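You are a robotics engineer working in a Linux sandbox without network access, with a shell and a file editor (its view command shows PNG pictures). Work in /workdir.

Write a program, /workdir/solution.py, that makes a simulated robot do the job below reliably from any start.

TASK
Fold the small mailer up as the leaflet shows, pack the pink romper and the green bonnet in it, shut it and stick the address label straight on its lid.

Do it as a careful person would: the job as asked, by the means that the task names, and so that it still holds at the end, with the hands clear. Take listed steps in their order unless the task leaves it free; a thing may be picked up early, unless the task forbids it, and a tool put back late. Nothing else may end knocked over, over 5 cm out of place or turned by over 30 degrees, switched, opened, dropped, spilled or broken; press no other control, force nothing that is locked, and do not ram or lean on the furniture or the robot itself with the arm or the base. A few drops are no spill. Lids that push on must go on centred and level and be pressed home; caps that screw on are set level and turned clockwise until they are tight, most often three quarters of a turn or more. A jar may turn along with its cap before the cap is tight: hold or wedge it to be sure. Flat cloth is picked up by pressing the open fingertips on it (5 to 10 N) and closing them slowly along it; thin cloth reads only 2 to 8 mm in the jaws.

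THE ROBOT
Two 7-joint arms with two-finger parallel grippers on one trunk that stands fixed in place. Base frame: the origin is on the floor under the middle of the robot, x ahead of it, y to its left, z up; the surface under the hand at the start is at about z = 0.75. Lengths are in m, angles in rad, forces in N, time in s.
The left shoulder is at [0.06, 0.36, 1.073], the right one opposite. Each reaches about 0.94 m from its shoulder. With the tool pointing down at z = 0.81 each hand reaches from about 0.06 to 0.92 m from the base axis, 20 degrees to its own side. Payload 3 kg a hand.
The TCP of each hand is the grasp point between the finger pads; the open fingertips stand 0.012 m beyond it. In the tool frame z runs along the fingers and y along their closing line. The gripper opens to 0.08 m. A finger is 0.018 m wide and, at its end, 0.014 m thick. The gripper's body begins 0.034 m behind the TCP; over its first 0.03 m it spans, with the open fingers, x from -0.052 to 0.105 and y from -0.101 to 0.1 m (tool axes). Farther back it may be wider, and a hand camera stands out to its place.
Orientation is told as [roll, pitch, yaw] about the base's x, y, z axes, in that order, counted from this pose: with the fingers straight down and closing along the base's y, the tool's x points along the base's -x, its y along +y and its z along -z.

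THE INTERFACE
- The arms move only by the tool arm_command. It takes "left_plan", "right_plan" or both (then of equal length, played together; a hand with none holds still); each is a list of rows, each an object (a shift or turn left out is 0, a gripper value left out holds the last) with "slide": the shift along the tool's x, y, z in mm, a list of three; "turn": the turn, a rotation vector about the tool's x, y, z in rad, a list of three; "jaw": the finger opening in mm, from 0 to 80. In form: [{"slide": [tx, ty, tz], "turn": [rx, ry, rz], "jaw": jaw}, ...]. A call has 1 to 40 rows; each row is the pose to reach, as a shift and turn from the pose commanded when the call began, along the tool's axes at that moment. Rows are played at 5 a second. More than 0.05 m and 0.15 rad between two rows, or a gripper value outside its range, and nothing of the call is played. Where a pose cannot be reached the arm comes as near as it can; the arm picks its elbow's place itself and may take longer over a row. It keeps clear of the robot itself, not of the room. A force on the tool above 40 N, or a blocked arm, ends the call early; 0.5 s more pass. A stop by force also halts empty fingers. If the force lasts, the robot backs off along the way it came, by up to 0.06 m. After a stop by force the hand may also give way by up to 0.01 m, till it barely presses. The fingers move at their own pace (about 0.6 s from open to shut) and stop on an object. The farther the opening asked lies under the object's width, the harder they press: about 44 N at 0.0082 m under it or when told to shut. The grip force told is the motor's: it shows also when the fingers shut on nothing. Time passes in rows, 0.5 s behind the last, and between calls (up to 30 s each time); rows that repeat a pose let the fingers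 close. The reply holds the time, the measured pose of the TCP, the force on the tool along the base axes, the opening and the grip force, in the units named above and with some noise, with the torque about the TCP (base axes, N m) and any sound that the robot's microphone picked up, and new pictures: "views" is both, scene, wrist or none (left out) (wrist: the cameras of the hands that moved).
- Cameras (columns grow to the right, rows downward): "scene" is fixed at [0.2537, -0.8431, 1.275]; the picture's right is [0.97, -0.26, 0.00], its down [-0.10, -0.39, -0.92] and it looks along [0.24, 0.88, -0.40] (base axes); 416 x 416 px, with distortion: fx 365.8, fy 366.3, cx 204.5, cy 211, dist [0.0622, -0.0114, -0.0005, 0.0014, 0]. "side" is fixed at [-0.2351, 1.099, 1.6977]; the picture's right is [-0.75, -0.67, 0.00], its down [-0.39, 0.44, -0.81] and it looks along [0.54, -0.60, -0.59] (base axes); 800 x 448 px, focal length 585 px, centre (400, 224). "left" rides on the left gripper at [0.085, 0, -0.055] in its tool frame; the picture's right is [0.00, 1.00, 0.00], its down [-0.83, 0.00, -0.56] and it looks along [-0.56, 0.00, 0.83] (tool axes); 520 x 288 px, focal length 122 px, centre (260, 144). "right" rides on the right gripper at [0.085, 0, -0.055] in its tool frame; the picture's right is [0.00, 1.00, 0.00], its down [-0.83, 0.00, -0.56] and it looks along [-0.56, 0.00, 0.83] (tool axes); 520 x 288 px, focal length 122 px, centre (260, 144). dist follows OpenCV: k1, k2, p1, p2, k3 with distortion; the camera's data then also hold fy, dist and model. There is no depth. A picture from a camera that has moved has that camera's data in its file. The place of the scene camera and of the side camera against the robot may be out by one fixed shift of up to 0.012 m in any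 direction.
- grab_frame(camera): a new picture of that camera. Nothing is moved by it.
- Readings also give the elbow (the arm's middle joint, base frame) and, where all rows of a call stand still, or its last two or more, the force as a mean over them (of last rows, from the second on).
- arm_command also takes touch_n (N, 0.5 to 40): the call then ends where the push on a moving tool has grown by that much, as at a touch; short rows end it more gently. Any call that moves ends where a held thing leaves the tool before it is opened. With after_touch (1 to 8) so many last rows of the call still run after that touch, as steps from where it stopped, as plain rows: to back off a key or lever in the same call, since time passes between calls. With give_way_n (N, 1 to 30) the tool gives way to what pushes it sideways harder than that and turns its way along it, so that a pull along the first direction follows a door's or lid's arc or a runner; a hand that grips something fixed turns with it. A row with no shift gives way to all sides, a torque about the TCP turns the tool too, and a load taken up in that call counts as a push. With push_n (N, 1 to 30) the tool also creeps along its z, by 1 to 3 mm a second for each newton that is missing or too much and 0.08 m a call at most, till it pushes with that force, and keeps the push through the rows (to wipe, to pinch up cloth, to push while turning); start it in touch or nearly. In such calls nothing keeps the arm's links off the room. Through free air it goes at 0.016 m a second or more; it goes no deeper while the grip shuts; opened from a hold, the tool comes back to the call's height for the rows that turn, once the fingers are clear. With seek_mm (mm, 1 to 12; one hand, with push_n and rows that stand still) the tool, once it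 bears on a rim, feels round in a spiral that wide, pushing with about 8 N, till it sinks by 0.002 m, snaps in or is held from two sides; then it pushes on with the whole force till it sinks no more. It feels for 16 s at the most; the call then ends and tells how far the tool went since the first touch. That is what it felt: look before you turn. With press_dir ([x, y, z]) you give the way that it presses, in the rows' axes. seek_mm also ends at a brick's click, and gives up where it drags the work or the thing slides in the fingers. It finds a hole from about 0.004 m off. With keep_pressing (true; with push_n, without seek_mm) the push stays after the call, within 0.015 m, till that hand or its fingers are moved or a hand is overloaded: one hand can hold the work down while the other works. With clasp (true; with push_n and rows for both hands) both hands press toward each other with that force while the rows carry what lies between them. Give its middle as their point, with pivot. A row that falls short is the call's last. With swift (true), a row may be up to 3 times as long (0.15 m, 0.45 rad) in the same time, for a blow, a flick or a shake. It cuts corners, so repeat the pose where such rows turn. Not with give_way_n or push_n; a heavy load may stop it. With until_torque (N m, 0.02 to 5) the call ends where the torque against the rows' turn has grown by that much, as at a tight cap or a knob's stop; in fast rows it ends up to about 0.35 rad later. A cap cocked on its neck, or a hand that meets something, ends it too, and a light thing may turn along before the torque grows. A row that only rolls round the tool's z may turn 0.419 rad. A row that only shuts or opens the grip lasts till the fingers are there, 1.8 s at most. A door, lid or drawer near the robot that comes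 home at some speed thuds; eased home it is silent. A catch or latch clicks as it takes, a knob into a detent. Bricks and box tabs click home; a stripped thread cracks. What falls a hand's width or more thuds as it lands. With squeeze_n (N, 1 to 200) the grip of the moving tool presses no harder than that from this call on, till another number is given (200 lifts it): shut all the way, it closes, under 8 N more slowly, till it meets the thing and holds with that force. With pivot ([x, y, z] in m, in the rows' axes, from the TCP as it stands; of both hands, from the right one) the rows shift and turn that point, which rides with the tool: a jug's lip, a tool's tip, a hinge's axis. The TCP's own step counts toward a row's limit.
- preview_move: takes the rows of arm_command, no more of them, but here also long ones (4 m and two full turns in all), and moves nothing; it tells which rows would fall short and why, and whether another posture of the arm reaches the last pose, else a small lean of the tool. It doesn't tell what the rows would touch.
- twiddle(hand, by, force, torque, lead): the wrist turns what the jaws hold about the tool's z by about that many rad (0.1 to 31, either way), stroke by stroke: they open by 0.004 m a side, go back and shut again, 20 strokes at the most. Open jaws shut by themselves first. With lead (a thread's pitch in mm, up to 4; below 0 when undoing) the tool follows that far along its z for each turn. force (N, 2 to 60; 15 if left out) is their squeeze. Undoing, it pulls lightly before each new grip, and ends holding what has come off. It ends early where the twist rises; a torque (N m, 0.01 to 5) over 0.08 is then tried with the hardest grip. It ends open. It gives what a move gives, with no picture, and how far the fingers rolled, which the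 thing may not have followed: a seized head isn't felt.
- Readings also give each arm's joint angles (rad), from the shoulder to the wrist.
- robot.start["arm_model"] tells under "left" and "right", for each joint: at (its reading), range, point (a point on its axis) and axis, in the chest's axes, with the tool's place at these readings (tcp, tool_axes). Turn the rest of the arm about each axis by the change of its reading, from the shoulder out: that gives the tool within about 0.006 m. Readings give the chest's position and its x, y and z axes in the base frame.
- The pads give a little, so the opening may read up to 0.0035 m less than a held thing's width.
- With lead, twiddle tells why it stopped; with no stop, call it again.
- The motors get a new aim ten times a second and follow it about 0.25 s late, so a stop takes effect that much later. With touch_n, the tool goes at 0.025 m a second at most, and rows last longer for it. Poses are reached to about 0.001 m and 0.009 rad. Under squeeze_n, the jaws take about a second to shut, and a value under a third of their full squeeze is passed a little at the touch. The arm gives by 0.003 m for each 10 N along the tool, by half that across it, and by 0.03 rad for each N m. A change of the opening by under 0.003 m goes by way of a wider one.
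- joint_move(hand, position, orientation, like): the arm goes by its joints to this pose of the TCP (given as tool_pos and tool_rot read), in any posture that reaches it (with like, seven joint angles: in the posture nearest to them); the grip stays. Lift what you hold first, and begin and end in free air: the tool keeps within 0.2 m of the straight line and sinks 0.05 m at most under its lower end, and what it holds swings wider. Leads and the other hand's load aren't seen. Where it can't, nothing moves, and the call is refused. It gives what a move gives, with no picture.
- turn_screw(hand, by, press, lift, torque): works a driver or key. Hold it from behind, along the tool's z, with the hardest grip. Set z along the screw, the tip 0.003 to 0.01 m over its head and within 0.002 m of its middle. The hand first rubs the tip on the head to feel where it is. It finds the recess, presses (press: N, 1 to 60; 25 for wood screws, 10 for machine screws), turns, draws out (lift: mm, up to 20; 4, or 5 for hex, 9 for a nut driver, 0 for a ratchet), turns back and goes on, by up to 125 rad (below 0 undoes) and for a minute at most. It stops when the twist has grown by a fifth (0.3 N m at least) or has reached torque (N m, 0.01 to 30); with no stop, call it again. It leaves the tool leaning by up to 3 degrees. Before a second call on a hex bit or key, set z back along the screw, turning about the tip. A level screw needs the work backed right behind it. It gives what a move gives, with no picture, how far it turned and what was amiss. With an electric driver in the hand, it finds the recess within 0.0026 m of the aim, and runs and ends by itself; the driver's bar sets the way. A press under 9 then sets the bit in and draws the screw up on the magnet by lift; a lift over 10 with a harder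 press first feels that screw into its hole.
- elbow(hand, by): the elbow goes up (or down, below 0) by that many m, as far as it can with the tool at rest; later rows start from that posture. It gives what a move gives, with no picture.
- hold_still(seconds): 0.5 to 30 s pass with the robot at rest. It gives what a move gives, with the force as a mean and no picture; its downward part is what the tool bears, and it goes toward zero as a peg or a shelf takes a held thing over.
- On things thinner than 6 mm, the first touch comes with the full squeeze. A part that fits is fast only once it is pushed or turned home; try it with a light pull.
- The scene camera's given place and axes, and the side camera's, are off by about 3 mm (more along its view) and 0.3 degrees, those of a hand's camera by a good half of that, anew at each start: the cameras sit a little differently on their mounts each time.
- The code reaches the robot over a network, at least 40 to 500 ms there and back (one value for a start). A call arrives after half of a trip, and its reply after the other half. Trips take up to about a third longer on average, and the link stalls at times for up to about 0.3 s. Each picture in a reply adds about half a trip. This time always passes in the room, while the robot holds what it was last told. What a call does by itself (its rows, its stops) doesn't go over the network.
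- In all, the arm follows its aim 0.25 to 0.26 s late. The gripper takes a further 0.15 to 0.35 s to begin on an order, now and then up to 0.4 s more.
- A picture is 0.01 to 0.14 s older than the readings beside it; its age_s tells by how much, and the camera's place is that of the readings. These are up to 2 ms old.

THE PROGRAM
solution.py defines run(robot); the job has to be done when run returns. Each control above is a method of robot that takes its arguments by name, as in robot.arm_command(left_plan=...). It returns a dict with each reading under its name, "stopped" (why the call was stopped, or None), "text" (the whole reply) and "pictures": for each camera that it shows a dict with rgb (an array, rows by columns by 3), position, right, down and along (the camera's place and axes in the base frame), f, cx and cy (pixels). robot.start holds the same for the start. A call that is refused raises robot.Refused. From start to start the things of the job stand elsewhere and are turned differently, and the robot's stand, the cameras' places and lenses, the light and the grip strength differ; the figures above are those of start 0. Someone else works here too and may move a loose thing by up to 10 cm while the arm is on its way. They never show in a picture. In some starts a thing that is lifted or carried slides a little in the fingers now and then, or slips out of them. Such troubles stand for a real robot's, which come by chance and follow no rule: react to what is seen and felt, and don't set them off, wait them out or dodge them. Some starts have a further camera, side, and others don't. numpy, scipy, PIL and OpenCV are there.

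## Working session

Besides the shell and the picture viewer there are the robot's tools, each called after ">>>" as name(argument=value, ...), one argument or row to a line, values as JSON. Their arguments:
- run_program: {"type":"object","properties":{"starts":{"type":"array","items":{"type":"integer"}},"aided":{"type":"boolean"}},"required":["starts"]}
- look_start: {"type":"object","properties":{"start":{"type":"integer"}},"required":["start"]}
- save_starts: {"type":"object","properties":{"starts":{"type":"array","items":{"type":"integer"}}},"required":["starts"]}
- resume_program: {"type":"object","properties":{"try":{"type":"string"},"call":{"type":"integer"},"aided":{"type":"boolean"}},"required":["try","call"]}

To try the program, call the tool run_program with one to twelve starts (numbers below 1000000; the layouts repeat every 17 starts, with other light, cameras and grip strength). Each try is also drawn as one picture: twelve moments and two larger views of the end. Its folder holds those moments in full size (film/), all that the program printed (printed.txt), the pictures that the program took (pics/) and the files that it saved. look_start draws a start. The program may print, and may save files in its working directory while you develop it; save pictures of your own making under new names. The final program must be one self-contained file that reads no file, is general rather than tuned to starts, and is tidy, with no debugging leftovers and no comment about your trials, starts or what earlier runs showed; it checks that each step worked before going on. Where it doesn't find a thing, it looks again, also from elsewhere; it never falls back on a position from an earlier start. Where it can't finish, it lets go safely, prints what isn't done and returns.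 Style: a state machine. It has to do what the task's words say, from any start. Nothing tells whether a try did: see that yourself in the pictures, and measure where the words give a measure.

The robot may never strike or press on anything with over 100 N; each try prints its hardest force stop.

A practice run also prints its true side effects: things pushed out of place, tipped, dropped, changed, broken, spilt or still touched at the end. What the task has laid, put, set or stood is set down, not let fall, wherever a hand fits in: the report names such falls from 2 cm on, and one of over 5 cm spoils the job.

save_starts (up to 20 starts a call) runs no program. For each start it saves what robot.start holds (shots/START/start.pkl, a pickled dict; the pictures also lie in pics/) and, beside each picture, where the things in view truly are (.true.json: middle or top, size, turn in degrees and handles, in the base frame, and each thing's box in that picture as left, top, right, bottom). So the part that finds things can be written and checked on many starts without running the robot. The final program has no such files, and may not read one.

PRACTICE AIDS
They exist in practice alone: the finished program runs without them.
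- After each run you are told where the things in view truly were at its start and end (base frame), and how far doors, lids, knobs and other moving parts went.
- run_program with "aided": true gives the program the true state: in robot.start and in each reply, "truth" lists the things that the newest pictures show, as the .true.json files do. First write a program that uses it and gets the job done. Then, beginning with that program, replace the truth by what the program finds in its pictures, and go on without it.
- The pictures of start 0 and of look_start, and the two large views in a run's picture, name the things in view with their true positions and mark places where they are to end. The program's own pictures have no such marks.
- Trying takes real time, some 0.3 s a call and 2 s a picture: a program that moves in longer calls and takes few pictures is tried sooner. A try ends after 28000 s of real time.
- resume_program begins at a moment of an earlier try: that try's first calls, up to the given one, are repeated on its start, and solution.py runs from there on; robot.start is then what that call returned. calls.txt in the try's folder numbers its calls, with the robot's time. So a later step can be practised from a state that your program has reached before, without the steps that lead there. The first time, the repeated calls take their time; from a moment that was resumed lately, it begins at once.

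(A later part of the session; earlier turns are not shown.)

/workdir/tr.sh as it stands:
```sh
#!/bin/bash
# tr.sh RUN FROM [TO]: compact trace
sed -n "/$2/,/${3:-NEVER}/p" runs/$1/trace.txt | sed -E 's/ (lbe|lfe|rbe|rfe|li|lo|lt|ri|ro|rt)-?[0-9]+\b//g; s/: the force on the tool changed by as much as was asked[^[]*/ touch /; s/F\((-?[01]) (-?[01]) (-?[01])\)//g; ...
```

```bash
cd /workdir; cat dev/lab1.py; ls runs | tail -30
```

```text
def labR(s,skew,rho): return rot('x',-s*(90-rho))@rot('y',-skew)@DOWN
def under(g,s,skew,y,z,rho,J,d=0,x=-31.5):
    return at(g,s,(x,y,z),labR(s,skew,rho),J,(d*math.tan(math.radians(skew))*0,J/2,12-d))
def reaches(g,s,pts):
    h=HAND[s]; p0,R0=g.cmd[h]
    rows=[{'slide':(R0.T@(q-p0)*1000).round(2).tolist(),'turn':Rot.from_matrix(R0.T@R).as_rotvec().round(4).tolist()} for q,R,j in pts]
    r=g.robot.preview_move(**{h+'_plan':rows}); print('   pre',h,r['text'][:260].replace('\n',' / ')); return 'short' not in r['text']
def take_path(g,s,skew):
    P=lambda y,z,J,rho=38: under(g,s,skew,y,z,rho,J)
    return [P(70,170,34),P(55,89,34)],[P(21,62,34)],[P(21,66,24),P(21,69,24)],[P(21,74,14),P(20,86,7),P(17,100,0),P(14,110,0)],[P(14,170,0,50)]
def take(g,s,skew):
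    A,B,C,D,E=take_path(g,s,skew); cams=(HAND[s],'scene')
    mv(g,s,A+STILL); joints(g)
    mv(g,s,B+STILL*2,'at',step=0.012)
    mv(g,s,C+STILL*3,'touch',must=False); lab(g,'touch',cams[:1])
    mv(g,s,D+STILL*4,'closed',must=False); lab(g,'closed',cams[:1])
    mv(g,s,E+STILL*3,'up',step=0.015,must=False); lab(g,'up',cams)
def lay(g,s,skew,top,d=11,rho=50):
    cams=(HAND[s],'scene')
    E=lambda a,r,J,dz=0,dy=0: under(g,s,skew,-30+60*cd(a)+dy,top+60*sd(a)+dz,r,J,d)
    mv(g,s,[E(rho,rho,0,90),E(rho,rho,0,8)]+STILL*2,'over'); joints(g); lab(g,'over',cams[:1])
    mv(g,s,[E(rho,rho,0,-12)],'touch',must=False,touch_n=2.5,step=0.003); mv(g,s,STILL*2); lab(g,'touch',cams[:1])
    dz=g.where(HAND[s],(0,0,12-d))[2]-top-60*sd(rho); print('dz',dz)
    mv(g,s,[E(rho,rho,J,dz) for J in (8,16,24,30)]+STILL*2,'open',must=False); lab(g,'open',cams[:1])
    mv(g,s,[E(a,r,30,dz) for a,r in ((46,62),(40,74),(33,84),(26,92),(22,95))]+STILL*2,'arc',must=False,step=0.008); lab(g,'arc',cams[:1])
    mv(g,s,[E(10,95,30,dz)],'touch',must=False,touch_n=4,step=0.003)
    R=g.cmd[HAND[s]][1]; down=(R.T@[0,0,-1]).round(4).tolist()
    mv(g,s,STILL*4,'pressed',push_n=8,press_dir=down,must=False); lab(g,'pressed',cams[:1])
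    p0,R=g.cmd[HAND[s]]; back=lambda J: (p0+R@[0,s*(J-30)/2000,0],R,J)
    mv(g,s,[back(J) for J in range(35,75,5)]+STILL*3,'J70',must=False,push_n=8,press_dir=down)
    lab(g,'peeled',cams[:1])
    mv(g,s,[rel(g,s,(0,0,30)),rel(g,s,(0,0,100))]+STILL,'off',step=0.015,must=False); lab(g,'off',cams)
058_start5
059_start10
059_start16
059_start5
060_start10
060_start14
061_start0
061_start1
061_start10
061_start11
061_start12
061_start13
061_start16
061_start2
061_start3
061_start5
061_start7
061_start9
062_start0
062_start1
062_start3
062_start5
062_start7
062_start9
063_start9
064_start0
064_start1
064_start3
065_start9
066_start0
```

```bash
cd /workdir; cat dev/x2.py; cat runs/066_start0/printed.txt | cut -c1-220 | head -40; ./tr.sh 062_start0 "== overhang" "== raise_back" | head -70
```

```text
def run(robot):
    arms = Arms(robot); out = open('x.txt', 'w')
    def say(*a): print(*a, file=out, flush=True)
    def js(side): return np.round(arms.reply[SIDE[side] + '_joint angles'], 2).tolist(), np.round(arms.reply[SIDE[side] + '_elbow'], 2).tolist()
    def pv(side, poses):
        rows = [arms.frame.pose_to_base(side, p.opened(80)) for p in poses]
        t = robot.preview_move(**arms.plans({side: rows}))['text']
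        return t[t.find('row'):][:t[t.find('row'):].find('(')] + t[t.find('would', t.find('(')):][:60].replace('\n', ' ') if 'fall short' in t else 'ok'
    arms.frame = Mailer(298, 100)
    for s in SIDE: arms.home(s)
    def P(x, z, lean, y=105, yaw=0, tilt=0): return tip_at((x, y, z), attitude(yaw, lean, tilt), 80, (-9, 0, 12))
    arms.move(RIGHT, P(-110, 110, 22), P(-115, 30, 22), settle=1); say(js(RIGHT))
    for lean, y, yaw, tilt in ((22, 105, 0, 0), (18, 105, 0, 0), (14, 105, 0, 0), (26, 105, 0, 0), (22, 130, 0, 0), (22, 80, 0, 0)):
        for z in (-12, -6):
            say(lean, y, z, pv(RIGHT, [P(-104, 30, lean, y, yaw, tilt)] + [P(x, z, lean, y, yaw, tilt) for x in range(-104, -135, -2)]))
    say(22, 'z', pv(RIGHT, [P(-118, z, 22) for z in range(10, -26, -2)]))
== overhang call 12 t=14 wall 27
13 t18 overhang:1053  L(70.6 199.9 30.1)w0.3 R(70.4 -199.2 30.9)w0.0
   LOOK 14 0.3s err(-0.4 -0.1 -0.0) mis 0.000/0.000   true(340.9 100.3 2.0)  box(341 100 0) y2 t0
17 t20 slide_blank:1064  L(70.9 199.4 5.9)w0.3 R(70.1 -200.5 7.2)w0.0
18 t22 slide_blank:1065  L(70.4 198.6 0.7)w0.3 R(69.7 -200.7 1.1)w0.0
19 t26 slide_blank:1068  L(61.9 198.9 1.0)w0.3 R(60.8 -200.5 0.3)w0.0  [ box(300 101 1) y0 t0]
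20 t28 overhang:1057  L(106.3 198.9 129.7)w0.3 R(107.9 -198.4 131.2)w0.0
   LOOK 21 0.4s err(-0.3 -0.1 -0.1) mis 0.002/0.002   true(299.7 101.3 -0.1)  box(300 101 1) y0 t0
== crease_back call 23 t=28 wall 59
24 t34 crease_back:1085  L(93.5 43.8 12.5)w80.0 R(-123.4 -107.1 8.5)w79.6
25 t36 crease_back:1087  L(92.9 43.6 6.6)F(4 1 12)w79.9
26 t38 crease_back:1088  L(92.9 43.6 6.4)F(1 3 22)w79.9
27 t39 touch_front_edge:1073  l(92.9 43.6 6.4)F(1 2 23)w79.9 R(-122.5 -107.0 -15.5)w79.6
28 t41 touch_front_edge:1074  l(92.9 43.6 6.4)F(1 4 22)w79.9 R(-116.3 -106.7 -14.2)w79.6 STOP stopped in row 9 (right hand) touch 
29 t44 crease_back:1093  l(93.0 43.4 6.7)F(2 4 23)w79.9 R(-100.8 -105.7 55.5)F(-3 0 -1)w79.5  [ba22 fr6 box(304 101 21) y0 t23]
30 t48 crease_back:1095  l(92.9 43.4 6.4)F(1 2 22)w79.9 R(-6.2 -105.5 142.0)w79.6  [ba70 fr6 box(332 101 46) y0 t70]
31 t50 crease_back:1096  l(92.9 43.4 6.5)F(1 2 22)w79.9 R(-119.4 -104.5 64.4)w79.6  [ba30 fr1 box(307 101 26) y0 t31]
32 t51 crease_back:1097  L(88.1 43.1 13.8)w80.0  [ba30 fr1 box(306 101 25) y0 t30]
33 t53 crease_back:1098  L(73.2 46.9 94.1)w80.0
   LOOK 34 0.7s err(-0.4 -0.3 -0.2) mis 0.057/0.058 fl+1 ba+1  true(299.5 101.0 0.0) ba30 fr1 box(306 101 25) y0 t30
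== raise_front call 36 t=53 wall 108
37 t56 raise_front:1112  L(21.4 45.3 33.0)w80.0 R(-126.3 -105.3 10.0)w79.6
38 t58 raise_front:1114  L(8.5 45.8 10.2)w80.0  [ba28 fr1 box(298 101 2) y0 t2]
39 t60 raise_front:1115  L(7.4 46.2 7.6)F(5 3 12)w80.0  [ba28 fr1 box(298 101 0) y0 t0]
40 t62 raise_front:1116  L(7.3 46.1 7.4)F(1 3 23)w80.0
   LOOK 41 0.5s err(-0.0 -0.6 -0.1) mis 0.060/0.061   true(298.2 100.8 0.0) ba28 fr1 box(298 101 0) y0 t0
44 t64 touch_front_edge:1073  l(8.3 46.6 7.4)F(1 4 23)w80.0 R(-121.1 -104.8 -16.7)w79.6
45 t67 touch_front_edge:1074  l(8.3 46.5 7.4)F(1 3 24)w80.0 R(-115.5 -105.1 -16.9)w79.6 STOP stopped in row 8 (right hand) touch [ba28 fr1 box(298 100 0) y0 t0]
46 t72 raise_front:1123  l(8.7 46.0 7.3)F(3 3 22)w80.0 R(-87.4 -105.0 46.1)F(-3 1 -2)w80.0  [ba28 fr58 box(299 100 0) y0 t0]
47 t75 raise_front:1125  l(8.8 45.9 7.3)F(1 3 23)w80.0 R(-15.1 -104.6 37.0)F(-6 -1 4)w79.4  [ba28 fr137 box(299 100 0) y0 t0]
48 t98 raise_front:1126 hold_still l(9.1 45.8 7.3)F(3 2 22)w80.0 r(-14.8 -104.7 36.8)F(-4 -2 4)w79.5  [ba28 fr137 box(299 100 0) y1 t0]
49 t100 raise_front:1127  l(9.0 45.8 7.3)F(1 3 22)w80.0 R(-95.1 -104.1 99.5)w79.9  [ba28 fr82 box(299 100 0) y1 t0]
50 t101 raise_front:1128  l(9.0 45.7 7.3)F(2 4 24)w80.0 R(-95.0 -154.2 149.7)w79.9
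51 t103 raise_front:1129  L(5.3 46.7 15.6)w80.0  [ba27 fr82 box(300 100 11) y0 t12]
52 t105 raise_front:1130  L(35.6 45.7 167.1)w80.0  [ba27 fr82 box(305 100 23) y0 t28]
55 t112 lfa:985  L(71.9 191.7 214.4)w0.1 R(71.0 -189.5 215.6)w0.0  [lfe-1 box(305 100 23) y0 t28]
   LOOK 56 0.5s err(-1.7 -0.6 0.2) mis 0.004/0.006 fr-2 fl+2  true(299.7 99.6 0.3) box(305 100 23) y0 t28
== raise_back call 58 t=112 wall 227
```

```bash
cd /workdir; ./tr.sh 065_start9 "== crease_flaps" | cut -c1-190
```

```text
== crease_flaps call 264 t=528 wall 167
267 t536 lfa:991  L(-20.5 189.9 215.1)w0.1 R(-19.9 -189.1 215.4)w0.0  [lfe89 tu-1 box(552 -36 0) y1 t0]
   LOOK 268 0.7s err(0.1 0.9 0.4) mis 0.003/0.003 fr+1 ba-0  true(552.0 -35.7 1.1) tu-1 box(552 -36 0) y1 t0
271 t539 crease_flaps:1357 joint_move l(-25.4 256.3 258.1)w0.1  [fr90 tu-1 box(552 -36 0) y1 t0]
272 t543 hold_wall:997  R(-49.0 -81.2 79.6)w26.1  [ba86 fr90 tu-1 box(552 -36 0) y1 t0]
273 t545 hold_wall:998  R(-48.8 -68.2 49.3)w26.1  [ba86 fr90 box(552 -36 0) y1 t0]
274 t546 hold_wall:999  R(-48.7 -68.2 49.4)w2.7  [ba86 fr90 box(552 -36 1) y1 t0]
275 t548 hold_wall:1000  R(-50.0 -68.5 49.4)w2.7  [ba86 fr90 box(552 -36 2) y1 t1]
276 t549 crease_flaps:1359  R(-49.7 -68.5 49.3)F(-2 1 7)w2.7  [ba86 fr90 box(552 -36 1) y1 t1]
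277 t551 crease_flaps:1360  L(84.2 20.9 204.7)w0.1 r(-49.6 -68.5 49.3)F(-0 0 6)w2.7  [ba86 fr90 tu-1 box(552 -36 1) y1 t1]
278 t557 crease_flaps:1361  L(2.4 20.8 138.7)F(-1 1 5)w0.1 r(-50.2 -68.1 49.2)F(-2 -0 6)w2.7  [fr88 tu120 box(552 -35 0) y2 t0]
279 t558 crease_flaps:1362  L(40.6 21.2 208.0)w0.1 r(-49.5 -68.2 49.2)F(-3 -1 7)w2.7  [ba85 fr88 tu108 box(552 -35 0) y2 t0]
280 t560 crease_flaps:1363  L(60.9 101.4 278.6)w0.1 r(-49.5 -68.1 49.2)F(-1 -0 7)w2.7  [ba85 fr88 tu108 box(552 -35 0) y2 t0]
281 t564 crease_wing:1390  L(91.8 138.9 112.0)w0.1 r(-49.4 -68.1 49.2)F(-3 -1 7)w2.7  [ba86 fr88 box(552 -35 0) y2 t0]
282 t569 crease_wing:1391  L(15.9 66.4 100.7)F(-2 0 -0)w0.1 r(-49.0 -68.3 49.2)F(1 -0 5)w2.7  [fr88 lw141 box(553 -36 0) y2 t0]
283 t571 crease_wing:1393  L(26.9 59.3 104.9)w0.1 r(-48.7 -68.7 49.1)F(0 -1 4)w2.7  [fr88 lw161 tu108 box(553 -36 0) y2 t0]
284 t592 crease_wing:1394 hold_still r(-48.8 -68.8 49.0)F(0 -1 6)w2.7  [fr88 lw161 tu106 box(553 -36 0) y2 t0]
285 t594 crease_wing:1396  L(26.7 189.2 160.1)w0.1 r(-49.0 -68.7 49.0)F(-0 -0 6)w2.7  [ba86 fr88 lw96 tu106 box(553 -36 0) y2 t0]
286 t596 let_go_wall:1007  R(-50.4 -68.5 49.1)w21.9  [ba86 fr88 lw96 box(552 -35 0) y2 t0]
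287 t598 let_go_wall:1008  R(-69.1 -115.7 151.0)w21.9  [lbe89 lw96 tu62 box(552 -35 0) y2 t0]
288 t599 crease_flaps:1366  R(-99.2 -175.9 191.3)w21.9  [lbe89 lw96 tu62 box(552 -35 0) y2 t0]
291 t608 lfa:991  L(-20.6 189.4 214.9)w0.1 R(-20.0 -190.6 214.6)w0.0  [lfe89 lw96 tu62 box(552 -35 0) y2 t0]
   LOOK 292 0.8s err(-0.9 1.5 0.1) mis 0.004/0.004 ba-1 li+2 tu-4 lw+2  true(552.0 -34.7 2.2) lw96 tu62 box(552 -35 0) y2 t0
== crease_right_wing call 294 t=608 wall 363
295 t612 crease_right_wing:1375 joint_move r(-38.3 -185.5 258.1)w0.0  [lbe89 lw96 tu62 box(552 -35 0) y2 t0]
296 t614 crease_right_wing:1376  L(-50.1 50.4 76.3)w40.0  [ba86 fr88 lw96 tu62 box(552 -35 0) y2 t0]
297 t616 crease_right_wing:1377  L(-50.5 52.0 66.6)w40.0  [ba86 fr88 lw96 tu62 box(552 -35 0) y2 t0]
298 t617 crease_right_wing:1378  L(-49.6 51.8 66.4)F(-1 2 12)w39.8
299 t622 crease_wing:1390  l(-49.3 51.6 66.4)F(-2 4 14)w39.9 R(93.4 -139.0 115.0)w0.0  [ba86 fr88 lw96 box(552 -35 0) y2 t0]
300 t627 crease_wing:1391  l(-48.7 51.2 66.3)F(-2 4 15)w39.9 R(18.0 -67.1 102.2)F(-1 -2 -0)w0.0  [fr89 rw151 box(552 -35 0) y2 t0]
301 t629 crease_wing:1393  l(-48.6 51.1 66.3)F(-1 3 14)w39.9 R(28.5 -60.5 105.7)w0.0  [fr89 rw163 box(553 -35 1) y2 t0]
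302 t650 crease_wing:1394 hold_still l(-48.5 50.9 66.3)F(0 2 14)w39.9  [fr89 rw162 box(553 -35 1) y2 t0]
303 t652 crease_wing:1396  l(-48.6 50.8 66.3)F(-1 2 14)w39.9 R(28.2 -189.4 160.3)w0.0  [ba89 fr89 lw96 rw97 tu61 box(553 -35 1) y2 t0]
304 t654 crease_right_wing:1380  L(-50.2 51.6 75.7)w40.0  [ba89 fr89 lw96 rw97 tu61 box(552 -35 0) y2 t0]
305 t655 crease_right_wing:1381  L(-110.5 91.9 184.3)w40.0  [lfe89 lw96 rw97 tu61 box(552 -35 0) y2 t0]
308 t662 lfa:991  L(-19.5 189.7 215.0)F(-0 -0 -2)w0.1 R(-20.2 -189.6 215.4)w0.0  [lfe89 lw96 rw97 tu61 box(552 -35 0) y2 t0]
   LOOK 309 0.7s err(-0.3 1.3 0.5) mis 0.004/0.058 ba+2 li+1 tu-5 rw-3  true(552.0 -35.0 2.2) lw96 rw97 tu61 box(552 -35 0) y2 t0
== shut call 311 t=662 wall 452
312 t666 shut:1403 joint_move l(-19.6 255.2 258.2)w0.1  [fr89 lw96 rw97 tu61 box(552 -35 0) y2 t0]
313 t670 shut:1405  L(54.3 -0.4 177.8)w45.7  [ba89 fr89 lw96 rw97 tu61 box(552 -35 0) y2 t0]
314 t673 shut:1406  L(19.6 -0.5 146.2)F(1 1 2)w46.2  [ba91 fr89 lw96 rw97 tu87 box(552 -35 0) y2 t0]
315 t674 shut:1408  L(18.9 -0.4 138.7)F(-0 -0 3)w46.0  [ba91 fr89 lw96 rw97 tu99 box(552 -35 0) y2 t0]
316 t676 shut:1410  L(17.1 -0.1 139.1)F(2 0 3)w42.0  [ba91 fr89 lw96 rw97 tu100 box(551 -35 0) y2 t0]
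317 t677 shut:1410  L(14.9 -0.6 135.6)F(-1 -0 4)w36.2  [ba91 fr89 lw96 rw97 tu112 box(548 -36 0) y2 t0]
318 t678 shut:1410  L(11.6 -0.5 131.0)F(-1 0 5)w34.5  [ba91 fr89 lw92 rw92 tu124 box(543 -36 0) y2 t0]
319 t680 shut:1410  L(9.3 -0.3 126.4)F(1 1 3)w30.0  [ba91 fr89 lw92 rw92 tu137 box(535 -36 0) y3 t0]
320 t684 shut:1411  L(-17.3 -2.0 101.2)F(1 1 19)w30.8  [ba91 fr89 lw92 rw92 tu147 box(524 -38 0) y2 t0]
321 t687 shut:1412  L(-27.1 -2.0 88.4)F(1 0 5)w35.6 STOP stopped in row 9 (left hand): the held thing left the tool; the commanded pose is now the measured one  [ba91 fr89 lw92 rw92 tu152 bo
322 t688 shut:1412  l(-26.0 -2.6 89.7)F(-1 1 3)w44.1 R(-22.1 -188.6 215.5)w0.0 STOP stopped in row 1 (left hand): the held thing left the tool; the commanded pose is now the measured one  [b
   REFUSED arm_command row 1 steps farther than a row can; nothing moved
!! TROUBLE a move was refused: row 1 steps farther than a row can; nothing moved
   ba91 fr89 lw92 rw92 tu153 box(519 -40 1) y2 t0
```

```bash
cd /workdir; ./tr.sh 064_start0 "== overhang" | cut -c1-260 | head -50; ./tr.sh 064_start3 "== push_in" "== raise_back"; cat mock.py | head -60
```

```text
== overhang call 12 t=14 wall 24
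13 t18 overhang:1059  L(70.6 199.9 29.8)w0.3 R(70.3 -199.5 30.5)w0.0
   LOOK 14 0.3s err(-0.4 -0.2 -0.0) mis 0.000/0.000   true(340.9 100.3 2.0)  box(341 100 0) y2 t0
17 t20 slide_blank:1070  L(71.1 199.6 5.7)w0.3 R(70.0 -200.6 6.7)w0.0
18 t22 slide_blank:1071  L(70.6 198.3 1.1)w0.3 R(69.9 -200.8 0.4)w0.0
19 t26 slide_blank:1074  L(62.2 199.1 1.0)w0.3 R(60.8 -200.2 0.3)w0.0  [ box(300 101 0) y0 t0]
20 t28 overhang:1063  L(107.2 198.8 129.5)w0.3 R(108.0 -198.7 130.9)w0.0
   LOOK 21 0.3s err(-0.5 -0.2 0.0) mis 0.002/0.002   true(300.0 101.4 -0.3)  box(300 101 0) y0 t0
== crease_back call 23 t=28 wall 52
24 t34 crease_back:1091  L(93.8 43.3 11.7)w79.9 R(-123.8 -107.4 7.9)w79.9
25 t36 crease_back:1093  L(92.7 43.7 6.5)F(5 3 12)w79.9  [ box(300 101 1) y0 t0]
26 t38 crease_back:1094  L(92.6 43.7 6.3)F(0 3 23)w79.9
27 t39 touch_front_edge:1079  l(92.6 43.7 6.3)F(1 3 26)w79.9 R(-122.4 -106.3 -16.2)w79.9
28 t41 touch_front_edge:1080  l(92.7 43.7 6.3)F(1 3 22)w79.9 R(-115.8 -106.6 -15.4)w79.9 STOP stopped in row 10 (right hand) touch 
29 t44 crease_back:1099  l(92.8 43.6 6.6)F(0 3 23)w79.9 R(-101.3 -105.5 54.5)F(-3 1 -1)w80.1  [ba21 fr6 box(304 101 20) y0 t22]
30 t48 crease_back:1101  l(92.7 43.6 6.3)F(0 4 26)w79.9 R(-6.0 -105.9 140.9)w79.7  [ba70 fr6 box(332 101 46) y0 t70]
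31 t50 crease_back:1102  l(92.7 43.5 6.4)F(1 4 22)w79.9 R(-119.0 -104.8 62.6)w79.7  [ba30 fr1 box(307 101 26) y0 t31]
32 t51 crease_back:1103  L(88.5 43.1 14.0)w79.9  [ba30 fr1 box(306 101 25) y0 t30]
33 t53 crease_back:1104  L(72.7 46.8 94.2)w79.9
   LOOK 34 1.0s err(-0.7 -0.2 -0.0) mis 0.058/0.058 fl+1 ba+1  true(299.3 101.0 -0.2) ba30 fr1 box(306 101 25) y0 t30
== raise_front call 36 t=53 wall 101
37 t56 raise_front:1118  L(21.2 45.8 32.7)w79.9 R(-126.9 -104.9 9.1)w79.7
38 t58 raise_front:1120  L(7.2 45.6 10.1)w79.9  [ba28 fr1 box(298 101 1) y0 t0]
39 t60 raise_front:1121  L(7.3 45.7 7.5)F(4 2 12)w79.9  [ba28 fr1 box(298 101 0) y0 t0]
40 t62 raise_front:1122  L(7.3 45.7 7.3)F(0 5 26)w79.9
   LOOK 41 0.8s err(-0.4 -0.6 -0.2) mis 0.063/0.064   true(298.2 101.0 0.0) ba28 fr1 box(298 101 0) y0 t0
44 t65 touch_front_edge:1079  l(8.2 46.1 7.3)F(2 4 24)w79.9 R(-122.9 -104.8 -10.9)w79.7 | right hand out of reach, approached as far as the arm can: row 2 (row 2: the arm would meet the robot's body; 
!! TROUBLE a hand could not reach its place
   ba28 fr1 box(298 101 0) y0 t0
== push_in call 58 t=115 wall 218
59 t119 push_in:1146  L(-77.8 -1.3 33.5)w79.6  [ba28 fr82 box(355 -100 24) y0 t28]
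60 t124 push_in:1147  L(106.7 -0.6 34.2)w79.6  [ba28 fr82 box(534 -101 24) y0 t28]
61 t126 push_in:1148  L(81.1 28.8 173.7)w79.6
64 t131 lfa:991  L(-19.8 189.5 214.8)w0.1 R(-19.5 -189.7 215.0)w0.2
   LOOK 65 0.7s err(-5.6 0.1 0.1) mis 0.003/0.005 fl+5 FALLBACK  true(528.0 -101.0 0.3) fr82 box(534 -101 24) y0 t28
== raise_back call 67 t=131 wall 244
"""logic check: a robot that follows perfectly, with stubbed eyes"""
import sys, os, numpy as np, importlib.util
from scipy.spatial.transform import Rotation as Rot
spec = importlib.util.spec_from_file_location('S', '/workdir/solution.py'); S = importlib.util.module_from_spec(spec); spec.loader.exec_module(S)
sys.path.insert(0, '/workdir/dev'); import data
os.makedirs('/tmp/mock', exist_ok=True); os.chdir('/tmp/mock'); open('trace.txt', 'w')
n = int(sys.argv[1]) if len(sys.argv) > 1 else 9
P, T = data.survey(n)
class Robot:
    class Refused(Exception): pass
    def __init__(s):
        s.t = 0; s.p = {'left': (np.array([.43, .54, .99]), S.DOWN), 'right': (np.array([.67, 0, 1.0]), S.DOWN)}; s.w = {'left': 80, 'right': 80}; s.f = 0; s.start = s.reply(); s.k = 0
    def reply(s, stopped=None):
        r = {'t': s.t, 'stopped': stopped, 'text': 'heard: click'}
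        for h, (p, R) in s.p.items():
            r.update({h + '_tool_pos': p.tolist(), h + '_tool_rot': Rot.from_matrix(R @ S.DOWN).as_euler('xyz').tolist(), h + '_width': max(2.5, s.w[h]) / 1000, h + '_wrist_force': [0, 0, s.f], h + '_wrist_torque': [0, 0, 0], h + '_finger_force': 5, h + '_joint angles': [0] * 7, h + '_elbow': [0] * 3})
        return r
    def arm_command(s, **kw):
        n = set()
        for h in s.p:
            rows = kw.get(h + '_plan')
            if not rows: continue
            n.add(len(rows)); assert 1 <= len(rows) <= 40
            a, A = np.zeros(3), np.eye(3)
            for r in rows:
                b, B = np.array(r['slide']), Rot.from_rotvec(r['turn']).as_matrix()
                assert np.linalg.norm(b - a) <= 50 and Rot.from_matrix(A.T @ B).magnitude() <= .15; a, A = b, B
            p, R = s.p[h]; s.p[h] = (p + R @ a / 1000, R @ A); s.w[h] = rows[-1]['jaw']
        assert len(n) == 1
        s.t += n.pop() / 5 + .8
        if 'push_n' in kw: s.f = kw['push_n']
        return s.reply('the push grew by as much as was asked' if 'touch_n' in kw else None)
    def joint_move(s, hand, position, orientation, like):
        s.p[hand] = (np.array(position), Rot.from_euler('xyz', orientation).as_matrix() @ S.DOWN); s.t += 2.5; return s.reply()
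    def hold_still(s, seconds): s.t += seconds; return s.reply()
    def preview_move(s, **kw): return {'text': 'fine'}
    def grab_frame(s, camera):
        s.t += .3
        order = {'left': [0, 3, 5], 'right': [1, 4, 6], 'scene': [2]}[camera]; s.k = getattr(s, camera, 0); setattr(s, camera, s.k + 1)
        return dict(s.reply(), pictures={camera: P[order[min(s.k, len(order) - 1)]][2]})
def mailer(self, expected, views, folds, *a, **k): return expected.copy()
S.Eyes.mailer = mailer
S.find_garment = lambda view, colour, near, span: S.Frame(500, 330, -50)
S.Eyes.packed = lambda *a: 4000
S.find_label = lambda *a: (1, 1, 1)
S.run(Robot())
```

```bash
cd /workdir; cat runs/066_start0/x.txt; grep -n "out of reach" runs/064_start0/trace.txt | cut -c1-600; tail -3 runs/064_start0/joints.txt; sed -n '/^44 /p' runs/062_start0/joints.txt
```

```text
([-0.7, -0.44, 2.15, 2.8, -0.26, 0.07, 1.77], [-0.03, -0.19, 1.34])
22 105 -12 row 9, 10, 11, 12, 13, 14, 15, 16, 17 would meet the robot's body; short by 0.005 m and 0.0 rad; n
22 105 -6 row 10, 11, 12, 13, 14, 15, 16, 17 would meet the robot's body; short by 0.004 m and 0.0 rad; n
18 105 -12 row 9, 10, 11, 12, 13, 14, 15, 16, 17 would meet the robot's body; short by 0.004 m and 0.0 rad; n
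18 105 -6 row 10, 11, 12, 13, 14, 15, 16, 17 would meet the robot's body; short by 0.004 m and 0.0 rad; n
14 105 -12 row 9, 10, 11, 12, 13, 14, 15, 16, 17 would meet the robot's body; short by 0.003 m and 0.0 rad; n
14 105 -6 row 10, 11, 12, 13, 14, 15, 16, 17 would meet the robot's body; short by 0.004 m and 0.0 rad; n
26 105 -12 row 8, 9, 10, 11, 12, 13, 14, 15, 16, 17 would meet the robot's body; short by 0.004 m and 0.0 rad; n
26 105 -6 row 10, 11, 12, 13, 14, 15, 16, 17 would meet the robot's body; short by 0.005 m and 0.0 rad; n
22 130 -12 row 9, 10, 11, 12, 13, 14, 15, 16, 17 would meet the robot's body; short by 0.005 m and 0.0 rad; n
22 130 -6 row 10, 11, 12, 13, 14, 15, 16, 17 would meet the robot's body; short by 0.004 m and 0.0 rad; n
22 80 -12 row 9, 10, 11, 12, 13, 14, 15, 16, 17 would meet the robot's body; short by 0.005 m and 0.0 rad; n
22 80 -6 row 10, 11, 12, 13, 14, 15, 16, 17 would meet the robot's body; short by 0.004 m and 0.0 rad; n
22 z row 9, 10, 11, 12, 13, 14, 15, 16, 17, 18 would meet the robot's body; short by 0.005 m and 0.0 rad; n
34:44 t65 touch_front_edge:1079  l(8.2 46.1 7.3)F(2 4 24)w79.9 R(-122.9 -104.8 -10.9)F(-0 1 0)w79.7 | right hand out of reach, approached as far as the arm can: row 2 (row 2: the arm would meet the robot's body; short by 0.006 m and 0.0 rad)
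39 [0.18, 0.344, 0.384, 2.613, 0.234, 0.667, 0.349] [0.2276, 0.2981, 1.3453] [-0.764, -0.51, 2.274, 2.789, -0.124, 0.012, 1.707] [-0.0409, -0.1765, 1.3209]
40 [0.18, 0.346, 0.382, 2.613, 0.232, 0.667, 0.349] [0.23, 0.2956, 1.3446] [-0.764, -0.51, 2.274, 2.789, -0.124, 0.012, 1.707] [-0.0409, -0.1765, 1.3209]
44 [0.18, 0.346, 0.382, 2.613, 0.232, 0.667, 0.349] [0.23, 0.2956, 1.3446] [-0.859, -0.574, 2.37, 2.765, -0.115, -0.044, 1.716] [-0.0431, -0.1527, 1.3043]sed: can't read runs/062_start0/joints.txt: No such file or directory
```

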